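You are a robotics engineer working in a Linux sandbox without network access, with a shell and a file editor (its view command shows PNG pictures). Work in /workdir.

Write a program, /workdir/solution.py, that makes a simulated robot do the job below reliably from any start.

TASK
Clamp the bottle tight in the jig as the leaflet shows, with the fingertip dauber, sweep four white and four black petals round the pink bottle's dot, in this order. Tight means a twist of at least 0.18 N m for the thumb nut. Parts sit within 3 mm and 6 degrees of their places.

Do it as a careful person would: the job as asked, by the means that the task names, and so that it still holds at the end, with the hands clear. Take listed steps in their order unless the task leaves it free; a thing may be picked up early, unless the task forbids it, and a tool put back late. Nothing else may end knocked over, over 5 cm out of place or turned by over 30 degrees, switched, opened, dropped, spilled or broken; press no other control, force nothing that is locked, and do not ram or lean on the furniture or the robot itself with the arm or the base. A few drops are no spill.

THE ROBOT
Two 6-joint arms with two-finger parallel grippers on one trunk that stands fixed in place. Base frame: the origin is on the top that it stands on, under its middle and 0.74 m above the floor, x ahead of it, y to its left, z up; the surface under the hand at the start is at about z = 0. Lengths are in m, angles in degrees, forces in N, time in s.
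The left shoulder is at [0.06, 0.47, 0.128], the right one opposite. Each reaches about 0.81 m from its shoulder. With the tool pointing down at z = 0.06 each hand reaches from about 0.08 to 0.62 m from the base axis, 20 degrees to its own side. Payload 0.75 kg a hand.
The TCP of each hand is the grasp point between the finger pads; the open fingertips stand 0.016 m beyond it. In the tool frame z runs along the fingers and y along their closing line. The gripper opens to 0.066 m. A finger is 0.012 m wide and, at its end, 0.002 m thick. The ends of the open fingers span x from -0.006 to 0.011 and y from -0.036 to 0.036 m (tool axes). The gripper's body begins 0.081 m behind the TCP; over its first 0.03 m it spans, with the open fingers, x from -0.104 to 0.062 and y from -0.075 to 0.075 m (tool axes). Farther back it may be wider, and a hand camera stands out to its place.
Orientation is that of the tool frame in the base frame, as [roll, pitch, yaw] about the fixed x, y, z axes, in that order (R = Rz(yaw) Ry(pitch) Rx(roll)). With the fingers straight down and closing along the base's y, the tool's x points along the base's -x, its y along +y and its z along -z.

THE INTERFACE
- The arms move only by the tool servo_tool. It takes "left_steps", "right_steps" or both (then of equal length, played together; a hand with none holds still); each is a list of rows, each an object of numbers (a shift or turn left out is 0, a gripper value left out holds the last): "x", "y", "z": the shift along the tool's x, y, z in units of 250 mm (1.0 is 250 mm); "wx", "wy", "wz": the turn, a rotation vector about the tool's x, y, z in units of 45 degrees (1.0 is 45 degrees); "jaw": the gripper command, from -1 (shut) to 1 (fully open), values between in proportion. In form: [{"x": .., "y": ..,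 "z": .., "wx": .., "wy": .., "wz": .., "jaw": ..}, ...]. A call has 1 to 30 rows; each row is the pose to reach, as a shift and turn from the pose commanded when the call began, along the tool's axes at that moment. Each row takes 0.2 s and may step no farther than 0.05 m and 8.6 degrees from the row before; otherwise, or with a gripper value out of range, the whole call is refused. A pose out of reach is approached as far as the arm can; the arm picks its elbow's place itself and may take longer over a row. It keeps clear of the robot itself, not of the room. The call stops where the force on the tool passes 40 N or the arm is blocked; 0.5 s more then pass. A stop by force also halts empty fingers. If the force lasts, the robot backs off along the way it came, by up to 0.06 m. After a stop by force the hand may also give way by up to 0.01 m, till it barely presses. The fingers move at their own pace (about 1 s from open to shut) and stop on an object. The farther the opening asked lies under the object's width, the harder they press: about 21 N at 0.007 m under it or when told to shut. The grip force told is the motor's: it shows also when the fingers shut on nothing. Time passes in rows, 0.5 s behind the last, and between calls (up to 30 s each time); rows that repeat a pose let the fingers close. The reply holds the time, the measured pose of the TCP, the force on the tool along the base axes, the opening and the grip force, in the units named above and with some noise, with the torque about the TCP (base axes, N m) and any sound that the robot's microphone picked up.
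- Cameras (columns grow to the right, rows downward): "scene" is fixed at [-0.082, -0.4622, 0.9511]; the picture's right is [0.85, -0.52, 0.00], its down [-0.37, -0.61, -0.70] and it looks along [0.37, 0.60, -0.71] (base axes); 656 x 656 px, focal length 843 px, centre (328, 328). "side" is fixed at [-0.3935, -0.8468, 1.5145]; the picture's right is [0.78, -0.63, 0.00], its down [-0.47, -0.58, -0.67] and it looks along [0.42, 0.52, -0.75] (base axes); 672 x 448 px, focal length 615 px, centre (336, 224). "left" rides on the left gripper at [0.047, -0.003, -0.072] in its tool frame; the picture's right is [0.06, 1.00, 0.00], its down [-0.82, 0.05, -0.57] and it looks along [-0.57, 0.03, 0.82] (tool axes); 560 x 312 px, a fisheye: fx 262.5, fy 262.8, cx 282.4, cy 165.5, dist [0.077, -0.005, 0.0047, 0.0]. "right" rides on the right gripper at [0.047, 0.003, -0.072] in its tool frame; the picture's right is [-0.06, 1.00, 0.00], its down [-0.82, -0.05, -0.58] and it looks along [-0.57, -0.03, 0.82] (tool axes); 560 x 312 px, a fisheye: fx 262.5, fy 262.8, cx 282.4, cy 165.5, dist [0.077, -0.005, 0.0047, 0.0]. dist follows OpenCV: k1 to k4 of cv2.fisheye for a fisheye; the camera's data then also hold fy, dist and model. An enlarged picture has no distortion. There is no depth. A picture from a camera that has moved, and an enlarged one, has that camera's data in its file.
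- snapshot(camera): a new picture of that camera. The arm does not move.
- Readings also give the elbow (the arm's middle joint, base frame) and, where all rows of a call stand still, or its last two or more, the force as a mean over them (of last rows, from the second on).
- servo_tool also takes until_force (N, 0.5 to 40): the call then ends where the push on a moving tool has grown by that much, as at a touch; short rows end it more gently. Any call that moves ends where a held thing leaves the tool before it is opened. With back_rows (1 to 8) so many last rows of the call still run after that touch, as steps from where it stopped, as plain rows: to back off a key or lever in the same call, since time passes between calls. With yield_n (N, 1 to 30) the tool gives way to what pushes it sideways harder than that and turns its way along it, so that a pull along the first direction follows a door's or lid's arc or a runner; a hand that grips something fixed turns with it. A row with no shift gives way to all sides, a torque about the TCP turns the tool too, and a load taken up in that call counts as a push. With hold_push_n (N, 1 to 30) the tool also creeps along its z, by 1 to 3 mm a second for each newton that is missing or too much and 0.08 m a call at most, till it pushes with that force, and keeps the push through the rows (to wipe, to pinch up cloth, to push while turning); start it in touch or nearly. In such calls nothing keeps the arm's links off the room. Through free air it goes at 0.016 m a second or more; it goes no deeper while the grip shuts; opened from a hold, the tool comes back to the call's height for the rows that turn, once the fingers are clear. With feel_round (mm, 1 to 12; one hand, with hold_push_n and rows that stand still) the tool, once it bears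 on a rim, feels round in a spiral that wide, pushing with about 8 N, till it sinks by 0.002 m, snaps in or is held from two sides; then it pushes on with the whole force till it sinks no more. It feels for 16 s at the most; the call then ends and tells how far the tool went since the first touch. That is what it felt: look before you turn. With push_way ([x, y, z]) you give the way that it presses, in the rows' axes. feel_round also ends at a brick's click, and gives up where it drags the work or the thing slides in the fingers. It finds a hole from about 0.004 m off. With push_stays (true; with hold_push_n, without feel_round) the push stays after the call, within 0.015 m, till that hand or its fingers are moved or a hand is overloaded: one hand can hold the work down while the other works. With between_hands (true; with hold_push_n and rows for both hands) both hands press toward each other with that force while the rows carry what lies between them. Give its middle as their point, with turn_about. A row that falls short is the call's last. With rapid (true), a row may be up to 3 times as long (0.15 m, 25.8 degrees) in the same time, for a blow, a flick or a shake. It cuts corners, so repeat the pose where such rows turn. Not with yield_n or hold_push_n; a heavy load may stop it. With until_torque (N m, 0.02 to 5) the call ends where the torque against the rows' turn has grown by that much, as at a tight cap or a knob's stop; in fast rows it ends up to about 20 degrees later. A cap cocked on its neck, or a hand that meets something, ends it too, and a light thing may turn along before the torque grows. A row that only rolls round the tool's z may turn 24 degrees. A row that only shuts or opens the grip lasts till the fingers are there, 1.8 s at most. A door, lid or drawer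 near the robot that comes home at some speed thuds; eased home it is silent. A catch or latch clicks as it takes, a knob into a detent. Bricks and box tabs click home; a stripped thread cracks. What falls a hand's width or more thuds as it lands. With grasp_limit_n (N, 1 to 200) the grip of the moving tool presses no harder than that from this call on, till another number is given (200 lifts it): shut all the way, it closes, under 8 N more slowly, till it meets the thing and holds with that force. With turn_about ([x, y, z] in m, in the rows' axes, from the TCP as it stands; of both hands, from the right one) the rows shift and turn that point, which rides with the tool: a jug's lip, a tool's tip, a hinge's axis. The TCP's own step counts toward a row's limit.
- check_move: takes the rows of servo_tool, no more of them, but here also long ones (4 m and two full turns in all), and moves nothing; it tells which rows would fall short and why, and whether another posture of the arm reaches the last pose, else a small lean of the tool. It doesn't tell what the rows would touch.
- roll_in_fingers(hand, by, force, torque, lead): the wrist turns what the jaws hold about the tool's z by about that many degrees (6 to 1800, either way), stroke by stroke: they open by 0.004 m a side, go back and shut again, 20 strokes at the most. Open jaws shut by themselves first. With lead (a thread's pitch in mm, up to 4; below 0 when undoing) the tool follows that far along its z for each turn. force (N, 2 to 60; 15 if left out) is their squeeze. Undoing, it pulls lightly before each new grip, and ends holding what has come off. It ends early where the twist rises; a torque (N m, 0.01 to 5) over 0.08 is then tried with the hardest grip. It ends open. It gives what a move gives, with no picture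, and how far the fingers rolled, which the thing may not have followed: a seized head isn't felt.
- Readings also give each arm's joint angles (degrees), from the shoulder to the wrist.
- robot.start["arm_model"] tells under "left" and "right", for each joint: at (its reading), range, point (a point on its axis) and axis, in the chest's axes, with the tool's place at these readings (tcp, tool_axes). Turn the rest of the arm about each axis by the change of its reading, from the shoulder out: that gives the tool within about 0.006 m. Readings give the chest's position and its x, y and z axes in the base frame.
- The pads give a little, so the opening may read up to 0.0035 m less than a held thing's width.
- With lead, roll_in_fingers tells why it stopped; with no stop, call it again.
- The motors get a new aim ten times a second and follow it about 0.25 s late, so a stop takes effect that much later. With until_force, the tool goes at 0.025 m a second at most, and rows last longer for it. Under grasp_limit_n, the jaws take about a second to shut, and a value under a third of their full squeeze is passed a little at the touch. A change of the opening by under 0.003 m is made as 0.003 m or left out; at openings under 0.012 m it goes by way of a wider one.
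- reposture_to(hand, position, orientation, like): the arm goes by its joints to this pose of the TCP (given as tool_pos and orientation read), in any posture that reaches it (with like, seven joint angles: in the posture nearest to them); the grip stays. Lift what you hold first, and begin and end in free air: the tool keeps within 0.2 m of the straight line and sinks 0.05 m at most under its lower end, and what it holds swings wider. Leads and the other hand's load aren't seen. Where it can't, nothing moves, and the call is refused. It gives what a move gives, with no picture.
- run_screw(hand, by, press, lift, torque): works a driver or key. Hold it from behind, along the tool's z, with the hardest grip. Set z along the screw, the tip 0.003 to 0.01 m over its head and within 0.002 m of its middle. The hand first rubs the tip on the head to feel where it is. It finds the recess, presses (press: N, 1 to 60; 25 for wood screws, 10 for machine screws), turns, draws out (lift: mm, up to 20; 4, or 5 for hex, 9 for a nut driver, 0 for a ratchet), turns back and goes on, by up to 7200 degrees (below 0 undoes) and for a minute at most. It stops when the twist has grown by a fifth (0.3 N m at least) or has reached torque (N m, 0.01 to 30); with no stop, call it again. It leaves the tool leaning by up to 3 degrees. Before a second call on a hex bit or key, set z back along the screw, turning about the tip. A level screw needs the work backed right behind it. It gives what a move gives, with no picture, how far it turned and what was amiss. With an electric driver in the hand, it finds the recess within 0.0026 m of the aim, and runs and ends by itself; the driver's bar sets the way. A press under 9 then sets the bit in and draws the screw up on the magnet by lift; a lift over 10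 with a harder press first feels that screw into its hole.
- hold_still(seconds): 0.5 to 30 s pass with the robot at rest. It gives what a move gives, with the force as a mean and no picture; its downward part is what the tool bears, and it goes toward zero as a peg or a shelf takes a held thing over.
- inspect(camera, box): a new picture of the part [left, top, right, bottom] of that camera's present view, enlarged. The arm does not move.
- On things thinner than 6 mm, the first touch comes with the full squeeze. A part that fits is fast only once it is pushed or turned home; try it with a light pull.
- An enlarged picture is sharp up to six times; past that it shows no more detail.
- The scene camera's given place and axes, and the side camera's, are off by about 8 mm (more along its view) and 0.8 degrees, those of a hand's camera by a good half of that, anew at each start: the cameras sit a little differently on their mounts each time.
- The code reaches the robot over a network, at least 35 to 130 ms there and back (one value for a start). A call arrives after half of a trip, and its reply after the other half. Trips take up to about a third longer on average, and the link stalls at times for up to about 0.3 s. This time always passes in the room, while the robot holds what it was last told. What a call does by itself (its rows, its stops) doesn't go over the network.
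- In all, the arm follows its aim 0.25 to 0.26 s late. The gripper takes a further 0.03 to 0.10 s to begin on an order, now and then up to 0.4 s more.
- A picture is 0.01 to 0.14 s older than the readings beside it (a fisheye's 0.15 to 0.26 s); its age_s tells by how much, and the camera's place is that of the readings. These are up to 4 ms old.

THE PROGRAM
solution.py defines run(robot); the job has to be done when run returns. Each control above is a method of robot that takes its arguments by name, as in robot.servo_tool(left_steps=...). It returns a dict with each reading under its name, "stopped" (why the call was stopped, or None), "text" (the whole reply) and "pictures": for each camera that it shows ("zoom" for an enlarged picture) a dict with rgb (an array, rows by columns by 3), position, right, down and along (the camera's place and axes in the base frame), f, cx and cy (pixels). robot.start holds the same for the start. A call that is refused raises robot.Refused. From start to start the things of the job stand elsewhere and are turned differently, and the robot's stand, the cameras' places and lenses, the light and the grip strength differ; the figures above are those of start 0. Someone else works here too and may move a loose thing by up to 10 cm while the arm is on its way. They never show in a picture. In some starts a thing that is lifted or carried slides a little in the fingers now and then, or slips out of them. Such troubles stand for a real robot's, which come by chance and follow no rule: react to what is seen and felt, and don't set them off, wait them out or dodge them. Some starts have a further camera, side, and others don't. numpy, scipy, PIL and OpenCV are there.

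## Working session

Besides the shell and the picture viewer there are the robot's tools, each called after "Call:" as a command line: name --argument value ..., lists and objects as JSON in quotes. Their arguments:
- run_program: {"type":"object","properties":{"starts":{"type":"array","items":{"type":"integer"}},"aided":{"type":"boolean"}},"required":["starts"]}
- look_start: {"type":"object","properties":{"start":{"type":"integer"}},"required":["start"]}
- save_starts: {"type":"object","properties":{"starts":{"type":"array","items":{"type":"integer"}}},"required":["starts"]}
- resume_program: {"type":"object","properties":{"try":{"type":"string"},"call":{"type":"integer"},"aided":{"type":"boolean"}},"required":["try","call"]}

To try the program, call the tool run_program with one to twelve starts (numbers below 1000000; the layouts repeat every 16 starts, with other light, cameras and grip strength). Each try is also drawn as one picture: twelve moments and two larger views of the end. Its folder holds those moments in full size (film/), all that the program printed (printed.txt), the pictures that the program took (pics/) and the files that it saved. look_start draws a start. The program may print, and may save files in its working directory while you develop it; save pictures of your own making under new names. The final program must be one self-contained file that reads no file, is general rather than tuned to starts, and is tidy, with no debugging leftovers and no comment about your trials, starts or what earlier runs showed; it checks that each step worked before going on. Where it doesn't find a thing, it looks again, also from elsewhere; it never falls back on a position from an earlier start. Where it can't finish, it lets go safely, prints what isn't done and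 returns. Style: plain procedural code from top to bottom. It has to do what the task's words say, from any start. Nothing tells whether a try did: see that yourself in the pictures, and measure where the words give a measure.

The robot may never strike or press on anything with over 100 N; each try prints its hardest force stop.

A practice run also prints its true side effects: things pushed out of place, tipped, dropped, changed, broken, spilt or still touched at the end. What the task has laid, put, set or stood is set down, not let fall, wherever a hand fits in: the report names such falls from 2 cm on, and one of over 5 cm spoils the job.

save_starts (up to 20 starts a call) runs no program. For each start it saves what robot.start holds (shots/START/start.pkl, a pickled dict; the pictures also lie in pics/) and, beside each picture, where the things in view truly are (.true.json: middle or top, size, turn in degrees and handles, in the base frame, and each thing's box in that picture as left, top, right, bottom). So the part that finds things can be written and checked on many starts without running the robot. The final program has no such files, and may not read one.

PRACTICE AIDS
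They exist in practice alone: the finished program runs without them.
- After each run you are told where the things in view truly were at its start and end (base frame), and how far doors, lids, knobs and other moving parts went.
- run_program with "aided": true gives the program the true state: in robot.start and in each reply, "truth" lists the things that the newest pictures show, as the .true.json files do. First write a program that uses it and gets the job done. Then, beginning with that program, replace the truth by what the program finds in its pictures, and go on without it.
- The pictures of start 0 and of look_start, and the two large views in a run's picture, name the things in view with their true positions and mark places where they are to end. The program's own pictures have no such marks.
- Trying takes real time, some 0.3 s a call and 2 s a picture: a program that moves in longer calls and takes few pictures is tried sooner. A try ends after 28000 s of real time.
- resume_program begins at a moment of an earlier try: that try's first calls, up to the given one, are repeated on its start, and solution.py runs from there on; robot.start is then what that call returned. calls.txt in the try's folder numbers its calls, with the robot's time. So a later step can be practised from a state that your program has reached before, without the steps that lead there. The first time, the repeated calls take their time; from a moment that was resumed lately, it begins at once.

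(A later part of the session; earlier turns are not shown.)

```bash
cd /workdir; cat src/g_find.py src/g_survey.py
```

```text
# ---------------------------------------------------------------- finding the jig and calibrating on it

CELL = 0.003
MAP_X, MAP_Y = np.meshgrid(np.arange(-0.1, 0.8, CELL), np.arange(-0.8, 0.8, CELL))


def shown_at(view, image, points):
    """An image's values where these points of the room lie in its view, and which of them it shows."""
    points = carry(inv(view["camera"]), points)
    pixels = project(view, points)
    return sample(image, pixels), in_frame(view, pixels) & (unit(points)[..., 2] > 0.4) & (sample(view["open"], pixels) > 0)


def level(z):
    return np.stack([MAP_X, MAP_Y, np.full_like(MAP_X, z)], -1)


def share(views, images, points):
    """The mean of the images' values at points, over the views that show them; a lone view counts less."""
    values, shown = map(np.array, zip(*[shown_at(view, image, points) for view, image in zip(views, images)]))
    return (values * shown).sum(0) / (shown.sum(0) + 0.3)


def find_flat(views, shape_of_thing, allowed=True):
    """The pose on the table at which the long edges of a flat thing's top suit the pictures best."""
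    heights, counts = np.unique(shape_of_thing["edges"][:, 2], return_counts=True)
    edges = shape_of_thing["edges"][shape_of_thing["edges"][:, 2] == heights[counts.argmax()]][::4]
    laid_out = [shown_at(view, view["image"], level(edges[0, 2])) for view in views]
    maps = sum(edge_maps({"image": image}, 1) * shown for image, shown in laid_out) / (sum(shown for _, shown in laid_out) + 0.3)
    border = int(np.linalg.norm(edges[:, :2], axis=1).max() / CELL) + 2
    maps = np.pad(np.float32(maps * allowed), ((0, 0), (border, border), (border, border)))
    rows, columns = MAP_X.shape
    results = []
    for yaw in range(0, 360, 2):
        R = turn("z", yaw)[:3, :3]
        cells, along = np.round(edges[:, :3] @ R.T / CELL).astype(int) + border, edges[:, 3:] @ R.T
        bins = np.round(np.arctan2(-along[:, 0], along[:, 1]) * 8 / np.pi).astype(int) % 8
        merit = sum(maps[k, v:v + rows, u:u + columns] for k, (u, v, _) in zip(bins, cells))
        best = np.unravel_index(merit.argmax(), merit.shape)
        results.append((merit[best], shift(MAP_X[best], MAP_Y[best]) @ turn("z", yaw)))
    return max(results, key=lambda result: result[0])[1]


def find_jig(robot):
    """The jig as one of the fixed cameras shows it."""
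    for camera in [name for name in ("scene", "side") if name in robot.start["pictures"]] * 2:
        view = prepare(robot.snapshot(camera=camera)["pictures"][camera])
        jig = placed(jig_shape(), find_flat([view], jig_shape()), (30, 30, 0), (0, 0, 3))
        fit([view], view["told"], [jig], doubt=np.diag(spread(8, 0.8) ** 2))
        debug("jig by", camera, jig["match"], jig["pose"][:3, 3] / MM, heading(jig["pose"]))
        if jig["match"] > 0.55:
            return placed(jig["shape"], jig["pose"])
    raise Failed("the jig was not found")


def jig_views(arm, room):
    """Joint angles at which the hand is above the jig and sees many of its edges, each with their number."""
    jig, lens, rng, views = room["jig"], prepare(arm["robot"].start["pictures"][arm["side"]]), np.random.default_rng(0), []
    for _ in range(250):
        point = carry(jig["pose"], [0, rng.uniform(-0.15, 0.15), 0.018])
        bearing = np.arctan2(*(point - arm["foot"])[1::-1]) / DEG
        tool = aimed(arm, point, rng.uniform(0.24, 0.36), bearing + rng.uniform(-120, 120), rng.uniform(-25, 25))
        tool = pose(tool[:3, 3]) @ turn("z", bearing) @ turn("y", rng.uniform(-15, 10)) @ turn("z", -bearing) @ pose(R=tool[:3, :3])
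        above = carry(inv(jig["pose"]), tool[:3, 3])
        angles = angles_for(arm, tool) if abs(above[0]) < 0.11 and above[2] > 0.18 else None
        if angles is not None and angles[1] > -12:
            count = len(visible_edges(lens, tool @ arm["mount"], jig, own_blockers(arm, tool)))
            if count > 330:
                views.append((angles, count))
    return views


def calibrate_on_jig(arm, room):
    """Looks at the jig from many postures, each as unlike the earlier ones as can be."""
    views, visited = jig_views(arm, room), []
    debug(len(views), "jig views")
    while views and len(visited) < 14 and len(arm["sightings"]) < 7:
        if arm["sightings"]:
            merits = [min(np.linalg.norm((angles - other) * [1, 1, 1, 1, 1, 0.4]) for other in visited)
                      for angles, _ in views]
        else:
            merits = [count for _, count in views]
        angles, _ = views.pop(int(np.argmax(merits)))
        for station in find_way(arm, room, angles):
            swing(arm, station)
        if not visited:
            find_mount(arm)
        visited.append(angles)
        view = snapshot(arm)
        sight_jig(arm, room, view, wide_search=True)
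        record("calib", arm, view)
    debug("errors", arm["errors"])
    if len(arm["sightings"]) < 4:
        raise Failed("the %s camera does not make out the jig" % arm["side"])

# ---------------------------------------------------------------- surveying the table

# Places to look from: degrees inward from straight ahead of an arm's foot, distance from it, and the hand's lean.
NEAR_FAN = ((82, 0.27, 25), (62, 0.27, 25), (42, 0.27, 25), (22, 0.27, 25), (2, 0.27, 25))
FAR_FAN = ((5, 0.39, 10), (16, 0.4, -10), (28, 0.41, 10), (42, 0.41, -10), (52, 0.42, 10))


def blot(view, image, thing):
    """Clears the pixels of an image that a thing takes up in the view."""
    for body in thing["shape"]["solids"]:
        pixels = project(view, carry(inv(view["camera"]) @ thing["pose"], skin([body], 5)))
        cv2.fillConvexPoly(image, cv2.convexHull(pixels.round().astype(np.int32)), 0)


def with_tones(arm, view):
    """Adds to a hand camera's view where it truly was, what the hand hides, and its colours beside the wood's."""
    view["camera"], view["blockers"] = hand_pose(arm) @ arm["mount"], own_blockers(arm, hand_pose(arm))
    for blocker in view["blockers"]:
        blot(view, view["open"], blocker)
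    tones = view["image"] @ np.float32([[1 / 3, 1, 0], [1 / 3, -1, 1], [1 / 3, 0, -1]])
    warm = (view["open"] > 0) & (tones[..., 2] > 0) & (np.abs(tones[..., 1] + tones[..., 2] - 0.6) < 0.3)
    view["tones"] = tones - np.median(tones[warm], 0)
    return view


def of_colour(view, colour):
    """How surely, from 0 to 1, each pixel lies within a colour's ranges."""
    low, high = np.float32(colour).T
    return np.clip(0.5 + np.minimum(view["tones"] - low, high - view["tones"]) / np.float32([0.2, 0.06, 0.06]), 0, 1).min(-1)


def look_round(arm, room, fan, aside=0.0):
    """Views of the table from a fan of high places; aside, in degrees, gives other places than the usual ones."""
    views, inward = [], -np.sign(arm["foot"][1])
    for bearing, radius, lean in fan:
        place = pose(arm["foot"] + arm["errors"][10:] * MM) @ turn("z", inward * (bearing + aside))
        travel(arm, room, place @ shift(radius, 0, 0.25) @ turn("z", -2 * inward * aside) @ turn("y", lean) @ DOWN)
        view = snapshot(arm)
        sight_jig(arm, room, view)
        views.append(with_tones(arm, view))
        record("survey", arm, views[-1], jig=room["jig"]["pose"], foot=arm["foot"])
    return views


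def find_walls(views):
    """The cards that lean at the back of the table and the wall at its left, from where the wood ends in something pale."""
    paper, wood = (share(views, [of_colour(view, colour) for view in views], level(0)) for colour in (PAPER, WOOD))
    votes = paper - 3 * (wood > 0.5)
    back, left = (np.cumsum(np.flip(votes, axis), axis) for axis in (1, 0))
    walled = left.max(0) > 20
    wall = np.median(MAP_Y[::-1, 0][left.argmax(0)][walled]) / MM if walled.sum() > 30 else 900.0
    solids = [block((-600, 1000), (wall - margin, 1000), (z, 1000)) for margin, z in ((0, -10), (47, 250))]
    ys = MAP_Y[:, 0] / MM
    feet = np.where((back.max(1) > 5) & (ys < wall - 10), MAP_X[0, ::-1][back.argmax(1)], MAP_X.max()) / MM
    feet, first = grey_opening(median_filter(feet, 9), 61), 0
    for k in range(8, len(feet)):
        if k == len(feet) - 1 or (k - first >= 8 and np.ptp(feet[first:k + 1]) > 7):
            foot = feet[first:k].min() - 2
            solids.append(solid([(x, y, z) for x, z in ((foot, 0), (foot + 65, 280), (1000, 0), (1000, 280))
                                 for y in (ys[first] - 3, ys[k] + 3)]))
            first = k
    return [placed(shape([], solids), np.eye(4))]


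def refine(views, thing, blockers):
    """Fits a standing thing's edges in each view that shows it, and takes their middle. Returns how many views agree."""
    poses = []
    for view in views:
        camera, hiding = view["camera"], view["blockers"] + blockers
        seen = placed(thing["shape"], thing["pose"], (7, 7, 0), (1, 1, 5))
        facing_eye = ~hidden(camera[:3, 3], carry(seen["pose"], outline(seen, camera[:3, 3])[:, :3]), [seen])
        if len(visible_edges(view, camera, seen, hiding)) > 0.7 * facing_eye.sum():
            if locate(view, camera, [seen], hiding)["match"] > 0.75:
                poses.append(to_vector(inv(thing["pose"]) @ seen["pose"]))
    if not poses:
        return 0
    middle = np.median(poses, 0)
    thing["pose"] = thing["pose"] @ from_vector(middle * [1, 1, 0, 0, 0, 1])
    return (np.linalg.norm((poses - middle)[:, :3], axis=1) < 4 * MM).sum()


def covers(thing, points, margin):
    """Which points lie over a thing, within a margin."""
    corners = carry(thing["pose"], np.concatenate([body["corners"] for body in thing["shape"]["solids"]]))
    sides = ConvexHull(corners[:, :2]).equations
    return (points[..., :2] @ sides[:, :2].T + sides[:, 2]).max(-1) < margin


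def find_rack(arm, room, views):
    rack = placed(rack_shape(), find_flat(views, rack_shape(), open_table(arm, room)))
    return [rack] if refine(views, rack, []) else []


def open_table(arm, room):
    """The cells of the map that are ahead of the robot and within an arm's reach, and neither on the jig nor behind a wall."""
    cells = level(0.001)
    away = np.linalg.norm(cells - arm["foot"] - arm["errors"][10:] * MM, axis=-1)
    free = ~covers(room["jig"], cells, 0.004) & (MAP_X > 0.03) & (np.hypot(MAP_X, MAP_Y) > 0.1) & (away > 0.115) & (away < 0.65)
    for body in room["walls"][0]["shape"]["solids"]:
        free &= (cells @ body["planes"][:, :3].T + body["planes"][:, 3]).max(-1) > 0
    return free


def find_posture(views, sort, spot, coloured, blockers):
    """The merit and the pose of a part near a spot, in the posture whose edges and colour suit the views best.

    coloured tells, for many poses, how much of the part lies on its colour.
    """
    views = [view for view in views if shown_at(view, view["open"], spot[None, None, :3, 3])[1].all()]
    maps = {slack: [edge_maps(view, min(slack, 3)) for view in views] for slack in (5, 3, 2, 1)}
    size, results = np.linalg.norm(np.ptp(sort["skin"], axis=0)) / MM, []

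    def edges_at(T):
        return [visible_edges(view, view["camera"], placed(sort["shape"], T), view["blockers"] + blockers) for view in views]

    def merit(tries, slack, edges):
        agreeing = sum(len(seen) * (agreement(view, strengths, inv(view["camera"]) @ tries, seen[::1 + len(seen) // 60]) - 0.45)
                       for view, strengths, seen in zip(views, maps[slack], edges) if len(seen))
        return 0.15 + agreeing / usual_count + 0.5 * coloured(tries)

    usual_count = sum(map(len, edges_at(spot))) + 1
    for rank, posture in enumerate(sort["postures"]):
        rise, tilt = (size / 25, size / 12) if rank else (0, 0)
        seeds = np.array([climb(spot @ turn("z", yaw), np.diag(spread(np.array([size / 6, size / 6, rise]), np.array([0, 0, 17])) ** 2),
                                lambda tries, _: coloured(tries @ posture), 120) for yaw in range(0, 360, 45)])
        colours = coloured(seeds @ posture)
        for T in seeds[colours > colours.max() - 0.08]:
            edges = edges_at(T @ posture)
            T = climb(T, np.diag(spread(np.array([4, 4, rise]), np.array([tilt, tilt, 10])) ** 2),
                      lambda tries, slack: merit(tries @ posture, slack, edges), 240) @ posture
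            results.append((merit(T[None], 1, edges_at(T))[0], T, rank))
    best = {}  # debug
    for r in sorted(results, key=lambda r: -r[0]): best.setdefault(r[2], round(float(r[0]), 2))  # debug
    debug("      postures", best)
    return max(results, key=lambda result: result[0])[:2]


def find_parts(arm, room, views, sort, count, any_posture):
    """Up to so many parts of a sort: the places where the views agree on its colour and on its edges."""
    images = [of_colour(view, sort["colour"]) for view in views]
    points = sort["skin"][np.random.default_rng(0).permutation(len(sort["skin"]))[:70]]
    size, table, found = np.linalg.norm(points[:, :2], axis=1).max(), open_table(arm, room), []
    height = sort["postures"][0][2, 3] + np.percentile(points[:, 2], 70)
    for (view, image), part in product(zip(views, images), room["parts"]):
        if part["kind"] is sort:
            blot(view, image, part)

    def coloured(tries, _=None):
        return share(views, images, points @ tries[:, :3, :3].transpose(0, 2, 1) + tries[:, None, :3, 3]).mean(1)

    while len(found) < count + 6 and sum(score > 0.75 for score, _ in found) < count:
        evidence = np.maximum(*(share(views, images, level(z)) for z in (height, 0.012 if any_posture else height)))
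        evidence = (cv2.GaussianBlur(evidence, (0, 0), 1.5) - cv2.GaussianBlur(evidence, (0, 0), size / CELL + 3)) * table
        cell = np.unravel_index(evidence.argmax(), evidence.shape)
        if evidence[cell] < 0.15:
            break
        T = climb(shift(MAP_X[cell], MAP_Y[cell]) @ sort["postures"][0], np.diag([size / 2, size / 2, 0, 0, 0, 2]) ** 2, coloured, 700)
        floor = shift(z=RACK_FLOOR * MM * any(covers(rack, T[:3, 3], 0) for rack in room["racks"]))
        part = {**placed(sort["shape"], floor @ T), "kind": sort}
        if any_posture:
            score, part["pose"] = find_posture(views, sort, floor @ shift(MAP_X[cell], MAP_Y[cell]), coloured, room["parts"])
        else:
            agreeing = refine(views, part, room["parts"]) if coloured(part["pose"][None])[0] > 0.3 else 0
            score = coloured(part["pose"][None])[0] + (0.1 * min(agreeing, 3) if agreeing else -0.18)
        found.append((score, part))
        debug("   ", sort["name"], where(room, part["pose"]), "peak %.2f score %.2f" % (evidence[cell], score))
        table &= ~covers(part, level(0), 0.005) & (np.hypot(MAP_X - MAP_X[cell], MAP_Y - MAP_Y[cell]) > 0.015)
        for view, image in zip(views, images):
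            blot(view, image, part)
    return [part for score, part in sorted(found, key=lambda entry: -entry[0])[:count] if score > 0.5]


def find_paints(views, middle, reach):
    """The palette's big white and big black blob of paint within reach of a place, or None."""
    x, y = np.meshgrid(*[np.arange(-reach, reach, MM) + centre for centre in middle[:2]])
    cells, peaks = np.stack([x, y, np.full_like(x, 12 * MM)], -1), []
    for colour, radius in ((WHITE, 9.5), (BLACK, 7)):
        seen = share(views, [of_colour(view, colour) for view in views], cells)
        round_spot = cv2.GaussianBlur(seen, (0, 0), 0.6 * radius) - cv2.GaussianBlur(seen, (0, 0), 1.2 * radius)
        tops = (round_spot == cv2.dilate(round_spot, np.ones((11, 11)))) & (round_spot > 0.12)
        peaks.append(list(zip(round_spot[tops], cells[tops])))
    pairs = [(white * black, {"white": a, "black": b}) for (white, a), (black, b) in product(*peaks)
             if 0.044 < np.linalg.norm(a - b) < 0.058 and white * black > 0.07]
    debug("    paints", [(round(float(v), 3), p["white"][:2] / MM, p["black"][:2] / MM) for v, p in sorted(pairs, key=lambda pair: -pair[0])[:3]])
    return max(pairs, key=lambda pair: pair[0])[1] if pairs else None


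def find_loose(arm, room, fan, needed, views=(), any_posture=False):
    """Finds anew the needed parts that are not on the jig; where some are missing, looks from other places too.

    Returns the views.
    """
    kept = [part for part in room["parts"] if part is arm["load"] or covers(room["jig"], part["pose"][:3, 3], 0)
            or not any(part["kind"] is sort for sort, _ in needed)]
    views = list(views)
    for aside in (0, 10):
        if aside or not views:
            views += look_round(arm, room, fan, aside)
        room["parts"], missing = list(kept), 0
        for sort, count in needed:
            count -= sum(part["kind"] is sort for part in kept)
            found = find_parts(arm, room, views, sort, count, any_posture) if count else []
            room["parts"] += found
            missing += count - len(found)
        if not missing:
            break
    return views


def loose(room, sort):
    """The parts of a sort that are not yet fitted."""
    parts = [part for part in room["parts"] if part["kind"] is sort and not part.get("fitted")]
    if not parts:
        raise Failed("the %s is not found" % sort["name"])
    return parts


def forget(room, part):
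    room["parts"] = [other for other in room["parts"] if other is not part]
```

```bash
cd /workdir; cat src/h_handle.py src/i_nuts.py
```

```text
# ---------------------------------------------------------------- taking a part

RESTAGING = 15      # what it costs, in a grasp's plan, to set a part down once more
HOPELESS = 90       # the cost from which on a grasp is not tried
SPARE = 12          # how much wider than a part the fingers open, in millimetres


def grip_pose(x, z, pitch, tips=TIPS, across=0):
    """The tool in the frame of a part that it holds; unless it is turned across, its camera is on the part's +x side."""
    return shift(x * MM, 0, z * MM) @ turn("z", 180 + across) @ turn("y", pitch) @ DOWN @ inv(tips)


def crampedness(arm, room, things, tool, opening):
    """A cost for working at a tool pose: it grows as room runs out there, just above it and on the way in."""
    way = [angles_for(arm, T) for T in (tool, shift(z=0.025) @ tool, tool @ shift(z=-0.04))]
    if any(angles is None for angles in way):
        return np.inf
    room_left, wrist = clearance(arm, room, np.array(way), things, opening).min() / MM, abs(way[0][5])
    return 3 * max(10 - room_left, 0) + 10 * max(3 - room_left, 0) + wrist / 100 + max(wrist - 155, 0) / 2


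def yaws_of(part):
    return range(0, 360, 30) if part["kind"] is NUT else (0, 180)


def best_turn(arm, room, part, place, grip, opening):
    """The cost of putting a part in its place with this grip, and the turn of the part that keeps it lowest."""
    things = obstacles(arm, room, part)
    return min((crampedness(arm, room, things, place @ turn("z", yaw) @ grip, opening), yaw) for yaw in yaws_of(part))


def plan_grasp(arm, room, part, place):
    """Chooses how to take a part so that there is room for the hand here and, if possible, at its place.

    Turns the part's frame to suit. Returns the plan's cost, the part, the grip and the width that it closes on.
    """
    grips, things = part["kind"]["grips"], obstacles(arm, room, part)
    rolls = (0,) if part["pose"][2, 3] > 2 * MM else (0, 8, -8, 15, -15, 22, -22, 28, -28)
    choices = sorted((k * 1.5 + abs(pitch) * 0.2 + abs(roll) * 0.6, k, pitch, roll)
                     for k, pitch, roll in product(range(len(grips)), (0, 10, -10, 20, -20, 30, -30), rolls))
    best, put_costs = (HOPELESS, 0, None, 0), {}
    for cost, k, pitch, roll in choices:
        if cost > best[0]:
            break
        x, z, across, width = grips[k]
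        grip = grip_pose(x, z, pitch, across=across) @ TIPS @ turn("x", roll) @ inv(TIPS)
        if not roll and (k, pitch) not in put_costs:
            put_costs[k, pitch] = min(best_turn(arm, room, part, place, grip, width + SPARE)[0], 2 * RESTAGING)
        cost += RESTAGING if roll else put_costs[k, pitch]
        for yaw in yaws_of(part) if cost < best[0] else ():
            total = cost + crampedness(arm, room, things, part["pose"] @ turn("z", yaw) @ grip, width + SPARE)
            if total < best[0]:
                best = total, yaw, grip, width
                chosen = k, pitch, roll  # debug
    cost, yaw, grip, width = best
    debug("grasp", where(room, part["pose"])[[0, 1, 5]], "%.1f" % cost, yaw, chosen if cost < HOPELESS else None)
    part["pose"] = part["pose"] @ turn("z", yaw)
    return cost, part, grip, width


def come_to_part(arm, room, parts, place):
    """Brings the open hand over the handiest of these parts. Returns the part, the grip and the width that it closes on."""
    for _ in range(3):
        cost, part, grip, width = min((plan_grasp(arm, room, part, place) for part in parts), key=lambda plan: plan[0])
        if cost >= HOPELESS:
            raise Failed("there is no room to take the " + part["kind"]["name"])
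        set_opening(arm, width + SPARE, 4)
        travel(arm, room, part["pose"] @ grip @ shift(z=-0.06))
        view = snapshot(arm)
        if sight_part(arm, room, part, view):
            return part, grip, width
        if not sight_part(arm, room, part, view, 18, 25):
            break
    forget(room, part)
    raise Failed("the %s is not where it was" % part["kind"]["name"])


def rise_clear(arm, room):
    """Raises the hand until it, or what it holds, is clear of everything."""
    for _ in range(8):
        points = carry(hand_pose(arm), cargo_of(arm) if arm["load"] else hand_skin(round(arm["opening"])))
        if points[:, 2].min() > (0.02 if arm["load"] else 0.11) and distance_to(obstacles(arm, room), points[None])[0] > 0.006:
            return
        glide(arm, shift(z=0.02) @ hand_pose(arm), 8, rest=0)
        if arm["load"]:
            sight_load(arm, room, snapshot(arm))


def take(arm, room, parts, place):
    """Takes up the handiest of these parts, and measures how it sits in the fingers."""
    part, grip, width = come_to_part(arm, room, parts, place)
    name = part["kind"]["name"]
    settle(arm, part["pose"] @ grip @ shift(z=-0.06), (2, 1.5, 5), 1.0)
    glide(arm, part["pose"] @ grip @ shift(z=-0.012), 10)
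    if not sight_part(arm, room, part, snapshot(arm), 2, 2):
        raise Failed("the %s is not where it was" % name)
    settle(arm, part["pose"] @ grip @ shift(z=-0.012), (2, 1.5, 5), 1.0)
    glide(arm, part["pose"] @ grip, 10)
    settle(arm, part["pose"] @ grip, (1.0, 1.0, 1.5), 1.0)
    debug("settled", gap(part["pose"] @ grip, hand_pose(arm)))
    if np.linalg.norm(to_vector(inv(part["pose"] @ grip) @ hand_pose(arm))[:3]) > 5 * MM:
        raise Failed("the hand does not get to the " + name)
    arm["grip"] = inv(hand_pose(arm)) @ part["pose"]
    set_opening(arm, 0, 3)
    debug("closed", arm["opening"], arm["reply"][arm["side"] + "_grip_force"])
    if not width - 5 < arm["opening"] < width + 6:
        raise Failed("the fingers missed the " + name)
    arm["load"] = part
    sight_load(arm, room, snapshot(arm))
    glide(arm, shift(z=0.03) @ hand_pose(arm), 8)
    sight_load(arm, room, snapshot(arm))
    rise_clear(arm, room)


# ---------------------------------------------------------------- setting a part down

BEARING = 8.0      # the upward force that shows a part to bear on something; the joints' friction reads as half of it


def off_place(arm, place):
    """How far the held part is from a place, in that place's axes."""
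    return to_vector(inv(place) @ hand_pose(arm) @ arm["grip"])


def ease_down(arm, place, guided):
    """Lowers the held part toward a place in small steps that also mend its line, until it bears on something.

    From so many millimetres above the place on, it is guided by its slot or stud and has some play.
    """
    play_in_slot, last = spread(1.2, 1.0), np.inf
    for count in range(160):
        off = off_place(arm, place)
        stalled = off[2] > last - 0.4 * MM
        if arm["force"][2] > (BEARING if stalled else BEARING + 5) or off[2] < -2.5 * MM:
            break
        if off[2] < (guided - 3) * MM:
            stray = off - off.clip(-play_in_slot, play_in_slot)
            down = 2.0 * MM if np.abs(stray[:2]).max() < 0.7 * MM else 0.7 * MM
        else:
            stray = off
            down = 1.5 * MM if np.abs(off[:2]).max() < 0.5 * MM else 0.4 * MM
        before = arm['force'] @ place[:3, :3]  # debug
        aim, last = off - stray * [0.5, 0.5, 0, 0.6, 0.6, 0.6] - [0, 0, down, 0, 0, 0], off[2]
        glide(arm, place @ from_vector(aim) @ inv(arm["grip"]), rest=0)
        TRACE.append(np.r_[count, show(off), down / MM, before, arm['force'] @ place[:3, :3], show(off_place(arm, place))[2]])  # debug
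    debug("eased", count, show(off), arm["force"])


def push_down(arm, force, rows, **options):
    play(arm, [{}] * rows, hold_push_n=force, push_way=(-hand_pose(arm)[2, :3]).tolist(), **options)


def draw_back(arm, height):
    """Draws the fingers back along their length until their tips are above a height."""
    for _ in range(4):
        tips = hand_pose(arm) @ TIPS
        if tips[2, 3] < height:
            glide(arm, hand_pose(arm) @ shift(z=(height + 0.008 - tips[2, 3]) / tips[2, 2]), 12)


def let_go(arm, spare=SPARE + 1):
    """Opens the fingers and draws them back until they are clear of the part."""
    part, arm["load"] = arm["load"], None
    part["pose"] = hand_pose(arm) @ arm["grip"]
    set_opening(arm, arm["opening"] + spare, 3)
    draw_back(arm, carry(part["pose"], part["kind"]["skin"])[:, 2].max() + 0.02)


def free_spot(arm, room):
    """The roomiest place on the table near by where the held part can stand and be taken from straight above."""
    part, here = arm["load"], hand_pose(arm)[:3, 3]
    things, opening = obstacles(arm, room), round(arm["opening"]) + 30
    spots = np.array([pose(arm["foot"]) @ turn("z", bearing) @ shift(radius) @ turn("z", yaw) for bearing, radius, yaw
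                      in product(range(-85, 10, 6), np.arange(0.22, 0.37, 0.02), range(0, 360, 45))])
    clouds = [np.concatenate([carry(spot, part["kind"]["skin"]), carry(spot @ inv(arm["grip"]), hand_skin(opening)[::4])])
              for spot in spots]
    merits = distance_to(things + room["walls"], np.array(clouds)) - 0.03 * np.linalg.norm(spots[:, :3, 3] - here, axis=1)
    upright = grip_pose(*part["kind"]["grips"][0][:2], 0)
    return min(spots[np.argsort(-merits)[:40]], key=lambda spot: sum(
        crampedness(arm, room, things, spot @ grip, opening) for grip in (inv(arm["grip"]), upright)))


def set_aside(arm, room):
    """Stands the held part on a free spot of the table."""
    part, spot = arm["load"], free_spot(arm, room)
    debug("set aside at", where(room, spot))
    travel(arm, room, shift(z=0.03) @ spot @ inv(arm["grip"]))
    for height in (0.02, 0.006):
        sight_load(arm, room, snapshot(arm))
        settle(arm, shift(z=height) @ spot, (4, 4, 2), 1.0, point=arm["grip"])
    push_down(arm, 3, 8)
    debug("down", show(off_place(arm, spot)))
    let_go(arm)
    part["pose"] = shift(*part["pose"][:2, 3]) @ turn("z", heading(part["pose"]))


def fetch(arm, room, sort, place):
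    """Takes a part of a sort with a grip that suits its place, if need be by way of a free spot.

    Returns the part's turn at that place.
    """
    parts = loose(room, sort)
    for _ in range(3):
        if not arm["load"]:
            take(arm, room, parts, place)
        parts = [arm["load"]]
        cost, yaw = best_turn(arm, room, arm["load"], place, inv(arm["grip"]), arm["opening"] + SPARE)
        debug("fetched", cost, arm["grip"][:3, 2], arm["grip"][:3, 3] / MM)
        if cost < 2 * RESTAGING and abs(arm["grip"][1, 2]) < np.sin(7 * DEG):
            return turn("z", yaw)
        set_aside(arm, room)
    raise Failed("the hand gets no good hold of the " + sort["name"])


# ---------------------------------------------------------------- putting a part into the jig

def look_at_both(arm, room):
    """Measures the held part and the jig in one picture."""
    view = snapshot(arm)
    sight_load(arm, room, view)
    sight_jig(arm, room, view)
    keep("both", view, hand_pose(arm) @ arm["mount"], [room["jig"]], own_blockers(arm, hand_pose(arm)) + [p for p in room["parts"] if p is not arm["load"]])


def look_at_seated(arm, room, part):
    """Measures a part that the hand has let go of, if need be from higher up."""
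    for mm in (2, 4, 8):
        view = snapshot(arm)
        sight_jig(arm, room, view)
        if sight_part(arm, room, part, view, mm, mm, mm / 2, askew=True):
            return
        glide(arm, shift(z=0.02) @ hand_pose(arm))
    forget(room, part)
    raise Failed("the %s is not seen in its place" % part["kind"]["name"])


def is_seated(off):
    """Whether a part that is so far off its place sits in it; the limits leave a margin for what the camera may be off."""
    return np.linalg.norm(off[:2]) < 2.5 * MM and off[2] < 4.5 * MM and np.linalg.norm(off[3:]) < 5 * DEG


def put_in(arm, room, place, mouth):
    """Lowers the held part into its place in the jig, whose slot or stud begins mouth millimetres higher.

    Where the part bears on the rim, it feels round for its way in; failing that, it is lifted off and lined up again.
    """
    part, guided = arm["load"], min(mouth, SHANK_TOP - place[2, 3] / MM)
    travel(arm, room, shift(z=(mouth + 22) * MM) @ place @ inv(arm["grip"]))
    for _ in range(4):
        look_at_both(arm, room)
        settle(arm, shift(z=(mouth + 7) * MM) @ place, point=arm["grip"])
        look_at_both(arm, room)
        ease_down(arm, place, guided)
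        if off_place(arm, place)[2] > 3 * MM:
            push_down(arm, 3, 5, feel_round=3)
            debug("felt", show(off_place(arm, place)), arm["force"], arm["reply"]["stopped"])
            ease_down(arm, place, guided)
        look_at_both(arm, room)
        debug("seen", show(off_place(arm, place)))
        if is_seated(off_place(arm, place)):
            let_go(arm)
            part["pose"] = place
            return
        glide(arm, shift(z=(mouth + 18) * MM - off_place(arm, place)[2]) @ hand_pose(arm), 5)
    raise Failed("the %s does not go into its place" % part["kind"]["name"])


def fit_part(arm, room, sort, seat, mouth):
    """Puts a part of a sort on its seat in the jig, unless it is there already, and sees that it sits. Returns the part."""
    place = room["jig"]["pose"] @ pose(np.array(seat) * MM)
    part = min(loose(room, sort), key=lambda part: np.linalg.norm(part["pose"][:2, 3] - place[:2, 3]))
    if not arm["load"] and np.linalg.norm(part["pose"][:2, 3] - place[:2, 3]) < 0.015:
        grip = grip_pose(*sort["grips"][0][:2], 0)
        part["pose"] = place = place @ turn("z", best_turn(arm, room, part, place, grip, arm["opening"])[1])
        travel(arm, room, place @ grip @ shift(z=-0.07))
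        look_at_seated(arm, room, part)
    if arm["load"] or not is_seated(to_vector(inv(place) @ part["pose"])):
        place = place @ fetch(arm, room, sort, place)
        part = arm["load"]
        part["pose"] = place      # should it leave the fingers, it is first looked for there
        put_in(arm, room, place, mouth)
        look_at_seated(arm, room, part)
    debug("SEATED", sort["name"], gap(place, part["pose"]))
    if not is_seated(to_vector(inv(place) @ part["pose"])):
        raise Failed("the %s does not sit right" % sort["name"])
    part["fitted"] = True
    return part


# ---------------------------------------------------------------- the bottle

CORNER = shift(8.5 * MM, 0, 15 * MM)   # the fingertips' corner, about which the pinched bottle swivels
NECK_PINCH = -28.0
AXIS = 72.5                            # the height of the bottle's axis in the jig
REBOUND = 3.5 * MM                     # how far the bottle goes back after a pull toward its neck


def laid(jig, tilt):
    """The bottle's pose when it lies on the far saddle with its neck raised by so many degrees."""
    forward_by = 0.6 * max(tilt - 7, 0)
    return (jig["pose"] @ shift(0, (forward_by - 111) * MM, (AXIS + tilt / 15) * MM) @ turn("z", -90) @ turn("y", tilt)
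            @ shift(-111 * MM))


def pinched_at(arm):
    """The place (x, z) of the fingertips' corner on the held bottle, in millimetres."""
    return (inv(arm["grip"]) @ CORNER)[[0, 2], 3] / MM


def pinch_neck(arm, bottle, grip):
    settle(arm, bottle["pose"] @ grip, (1.5, 1.0, 1.5), 1.0)
    set_opening(arm, 0, 3)
    debug("closed", arm["opening"])
    if not 36 < arm["opening"] < 56:
        raise Failed("the fingers missed the bottle's neck")
    arm["load"], arm["grip"] = bottle, inv(hand_pose(arm)) @ bottle["pose"]


def take_bottle(arm, room, bottle):
    """The body is wider than the grip: the leaning hand pinches the neck, whose end then bears on the palm."""
    grip = grip_pose(NECK_PINCH, 0, 45, CORNER)
    set_opening(arm, FULL_OPENING, 4)
    travel(arm, room, shift(z=0.08) @ bottle["pose"] @ grip)
    for rise, mm in ((0.03, 6), (0.006, 3)):
        view = snapshot(arm)
        sight_jig(arm, room, view)
        if not sight_part(arm, room, bottle, view, mm, mm / 2):
            raise Failed("the bottle is not where it was")
        glide(arm, shift(z=rise) @ bottle["pose"] @ grip, 10)
    pinch_neck(arm, bottle, grip)
    arm["grip"] = inv(grip_pose(NECK_PINCH - 1.5, 0, 58, CORNER))
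    glide(arm, shift(z=0.075) @ bottle["pose"] @ shift(0.008) @ grip, 6)
    debug("lifted", arm["opening"])
    glide(arm, shift(z=0.13) @ bottle["pose"] @ shift(0.008) @ grip, 8)
    sight_load(arm, room, snapshot(arm))
    debug("held", arm["opening"], pinched_at(arm))


def lay_bottle(arm, room):
    """Sets the bottle's base into the far saddle, then lowers its neck while the hand comes upright."""
    jig, bottle = room["jig"], arm["load"]
    bottle["pose"] = laid(jig, 0)      # should it leave the fingers, it is first looked for there
    glide(arm, shift(z=0.035) @ laid(jig, 20) @ inv(arm["grip"]), 12)
    look_at_both(arm, room)
    settle(arm, shift(z=0.012) @ laid(jig, 20), (2, 2, 3), 1.0, point=arm["grip"])
    debug("over", show(off_place(arm, laid(jig, 20))), arm["opening"], pinched_at(arm))
    pinch, pitch = pinched_at(arm), np.arcsin(arm["grip"][2, 0]) / DEG
    path = [laid(jig, 20 - 11 * s ** 1.5) @ grip_pose(*pinch, pitch + (18 - pitch) * s, CORNER) for s in np.linspace(0, 1, 20)]
    follow(arm, inv(hand_pose(arm)) @ np.array([shift(z=0.008) @ path[0], shift(z=0.004) @ path[0]] + path))
    arm["grip"] = inv(grip_pose(*pinch, 18, CORNER))
    for tilt, ahead in ((7, 0), (3.5, 1.5), (0.8, 2)):
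        look_at_both(arm, room)
        debug("low", tilt, show(off_place(arm, laid(jig, 0))), arm["opening"], pinched_at(arm))
        grip = grip_pose(*pinched_at(arm), 8 + tilt, CORNER)
        settle(arm, laid(jig, tilt) @ shift(-ahead * MM) @ grip @ CORNER, (1, 1, 2), 1.5, tries=8, point=CORNER)
        arm["grip"] = inv(grip)
    debug("down", show(off_place(arm, laid(jig, 0))), arm["opening"], arm["force"])
    push_down(arm, 3, 5)
    debug("pushed", show(off_place(arm, laid(jig, 0))), arm["opening"])
    let_go(arm, 15)
    bottle["pose"] = laid(jig, 0)


def sight_laid_bottle(arm, room, bottle):
    """Looks across the jig at the bottle, which may also lie aslant. Returns how far it is from its place."""
    place = laid(room["jig"], 0)
    travel(arm, room, aimed(arm, carry(place, [-0.1, 0, 0]), 0.2, heading(room["jig"]["pose"]) + 180, 10))
    view = snapshot(arm)
    sight_jig(arm, room, view)
    bottle["pose"] = place
    if not sight_part(arm, room, bottle, view, 5, 0.5, 0.3, 0.7, askew=True):
        forget(room, bottle)
        raise Failed("the bottle is not seen in the jig")
    return to_vector(inv(place) @ bottle["pose"])


def centre_bottle(arm, room, bottle):
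    """Slides the bottle along its saddles until it lies midway between the end stops."""
    place, grip, beyond = laid(room["jig"], 0), grip_pose(-50, 0, -8, CORNER), {True: REBOUND, False: 0.0}
    pulled = None
    for _ in range(6):
        off = sight_laid_bottle(arm, room, bottle)
        debug("bottle off", show(off), beyond);truth(arm["robot"], "pink")
        if abs(off[0]) < 1.6 * MM and is_seated(off) and abs(off[4]) < 2 * DEG:
            return
        if pulled is not None:
            beyond[pulled] = np.clip(beyond[pulled] + 0.7 * (off[0] if pulled else -off[0]), -MM, 6 * MM)
        pulled = bool(off[0] > 0)
        set_opening(arm, 58, 2)
        travel(arm, room, bottle["pose"] @ grip @ shift(z=-0.055))
        sight_jig(arm, room, snapshot(arm))
        glide(arm, bottle["pose"] @ grip, 8)
        pinch_neck(arm, bottle, grip)
        goal = place @ shift(-beyond[True] if pulled else beyond[False]) @ inv(arm["grip"]) @ CORNER
        held = hand_pose(arm) @ CORNER
        settle(arm, pose(np.r_[goal[:2, 3], held[2, 3]], held[:3, :3]), (0.7, 2, 3), 3, tries=8, point=CORNER)
        if held[2, 3] - goal[2, 3] > 3 * MM:
            push_down(arm, 3, 12)
        debug("slid", show(off_place(arm, place)), arm["force"])
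        let_go(arm, 15)
    raise Failed("the bottle does not lie midway between the end stops")


def fit_bottle(arm, room):
    """Lays the bottle into the saddles and the neck rest, unless it lies there already, and centres it."""
    bottle = loose(room, BOTTLE)[0]
    if not arm["load"] and not covers(room["jig"], bottle["pose"][:3, 3], 0):
        take_bottle(arm, room, bottle)
    if arm["load"]:
        lay_bottle(arm, room)
    centre_bottle(arm, room, bottle)
    bottle["fitted"] = True

# ---------------------------------------------------------------- the thumb nuts

WRIST_END = 160.0      # degrees either way; the last joint's angle falls as the tool turns clockwise
NUT_SEAT = 106.0
TIGHT, FIRM = 0.25, 0.32      # twists as read, in N m: the wrist's own friction adds about 0.05 to the nut's


def roll(arm, degrees, **options):
    """Turns the tool about its own axis, clockwise as seen from behind."""
    count = int(abs(degrees) / 23) + 1
    return play(arm, [{"wz": float(degrees * k / count / 45)} for k in range(1, count + 1)], **options)


def twist(arm):
    return -arm["read"][:3, 2] @ arm["reply"][arm["side"] + "_moment"]


def over_nut(arm, nut, off_axis=0.0):
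    """The upright tool, turned as it is now, with its fingertips beside a nut's rim."""
    turned_nut = pose(nut["pose"][:3, 3]) @ turn("z", heading(hand_pose(arm)))
    return turned_nut @ grip_pose(3.9 - off_axis, 5.5, 0)


def regrip(arm, room, nut, wrist, off_axis=0.0):
    """Opens the fingers round a nut on its stud, turns the wrist back to this angle and takes hold again."""
    set_opening(arm, 42, 2)
    settle(arm, over_nut(arm, nut), (2, 2, 2), 1.5)
    roll(arm, arm["angles"][5] - wrist)
    height = nut["pose"][2, 3]
    if not sight_part(arm, room, nut, snapshot(arm), 2, 0):
        raise Failed("the thumb nut is not seen on its stud")
    nut["pose"][2, 3] = (2 * height + nut["pose"][2, 3]) / 3
    settle(arm, over_nut(arm, nut, off_axis), (1, 1, 1.2), 1.0)
    set_opening(arm, 0, 2)
    if not 23 < arm["opening"] < 31:
        raise Failed("the fingers missed the thumb nut")


def come_to_nut(arm, room, nut):
    set_opening(arm, 42, 2)
    tool = min((nut["pose"] @ turn("z", yaw) @ grip_pose(3.9, 5.5, 0) for yaw in yaws_of(nut)),
               key=lambda T: crampedness(arm, room, obstacles(arm, room, nut), T, 42))
    travel(arm, room, shift(z=0.04) @ tool)
    view = snapshot(arm)
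    sight_jig(arm, room, view)
    if not sight_part(arm, room, nut, view, 2, 0):
        raise Failed("the thumb nut is not seen on its stud")
    settle(arm, shift(z=0.02) @ over_nut(arm, nut), (1.5, 1.5, 4), 1.0)
    glide(arm, over_nut(arm, nut), 8)


def run_down(arm, room, nut):
    """Turns a nut down its stud, stroke by stroke, until it bears on the clamp bar."""
    for _ in range(14):
        regrip(arm, room, nut, WRIST_END)
        stopped = roll(arm, arm["angles"][5] + WRIST_END, hold_push_n=3, until_torque=0.08)["stopped"]
        lower = nut["pose"][2, 3] - 1.25 * MM * (WRIST_END - arm["angles"][5]) / 360
        nut["pose"][2, 3] = max(lower, (NUT_SEAT - 0.5) * MM)
        debug("stroke to", arm["angles"][5], stopped, lower / MM, arm["reply"]["t"]);truth(arm["robot"], "nut")
        if stopped and lower < (NUT_SEAT + 3) * MM:
            return
    raise Failed("a thumb nut does not run down its stud")


def tighten(arm, room, nut):
    """Turns a nut on in small steps until the twist is firm, or is tight and the fingers give."""
    for attempt in range(4):
        regrip(arm, room, nut, float(np.clip(arm["angles"][5], -90, WRIST_END)), 2.5)
        twists = [0.0]
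        while len(twists) < 12 and np.mean(twists[-2:]) < FIRM:
            roll(arm, 3 if twists[-1] > 0.12 else 5)
            twists.append(twist(arm))
        debug("twists", np.array(twists));truth(arm["robot"], "nut")
        if np.convolve(twists, [0.5, 0.5]).max() >= (TIGHT if attempt else FIRM):
            return
    raise Failed("a thumb nut does not get tight")


def fasten(arm, room, nut):
    """Runs a nut down its stud, unless it is down already, and tightens it."""
    come_to_nut(arm, room, nut)
    if not nut.get("down"):
        run_down(arm, room, nut)
        nut["down"] = True
    tighten(arm, room, nut)
    set_opening(arm, 42, 2)
    draw_back(arm, (STUD_TOP + 25) * MM)
```

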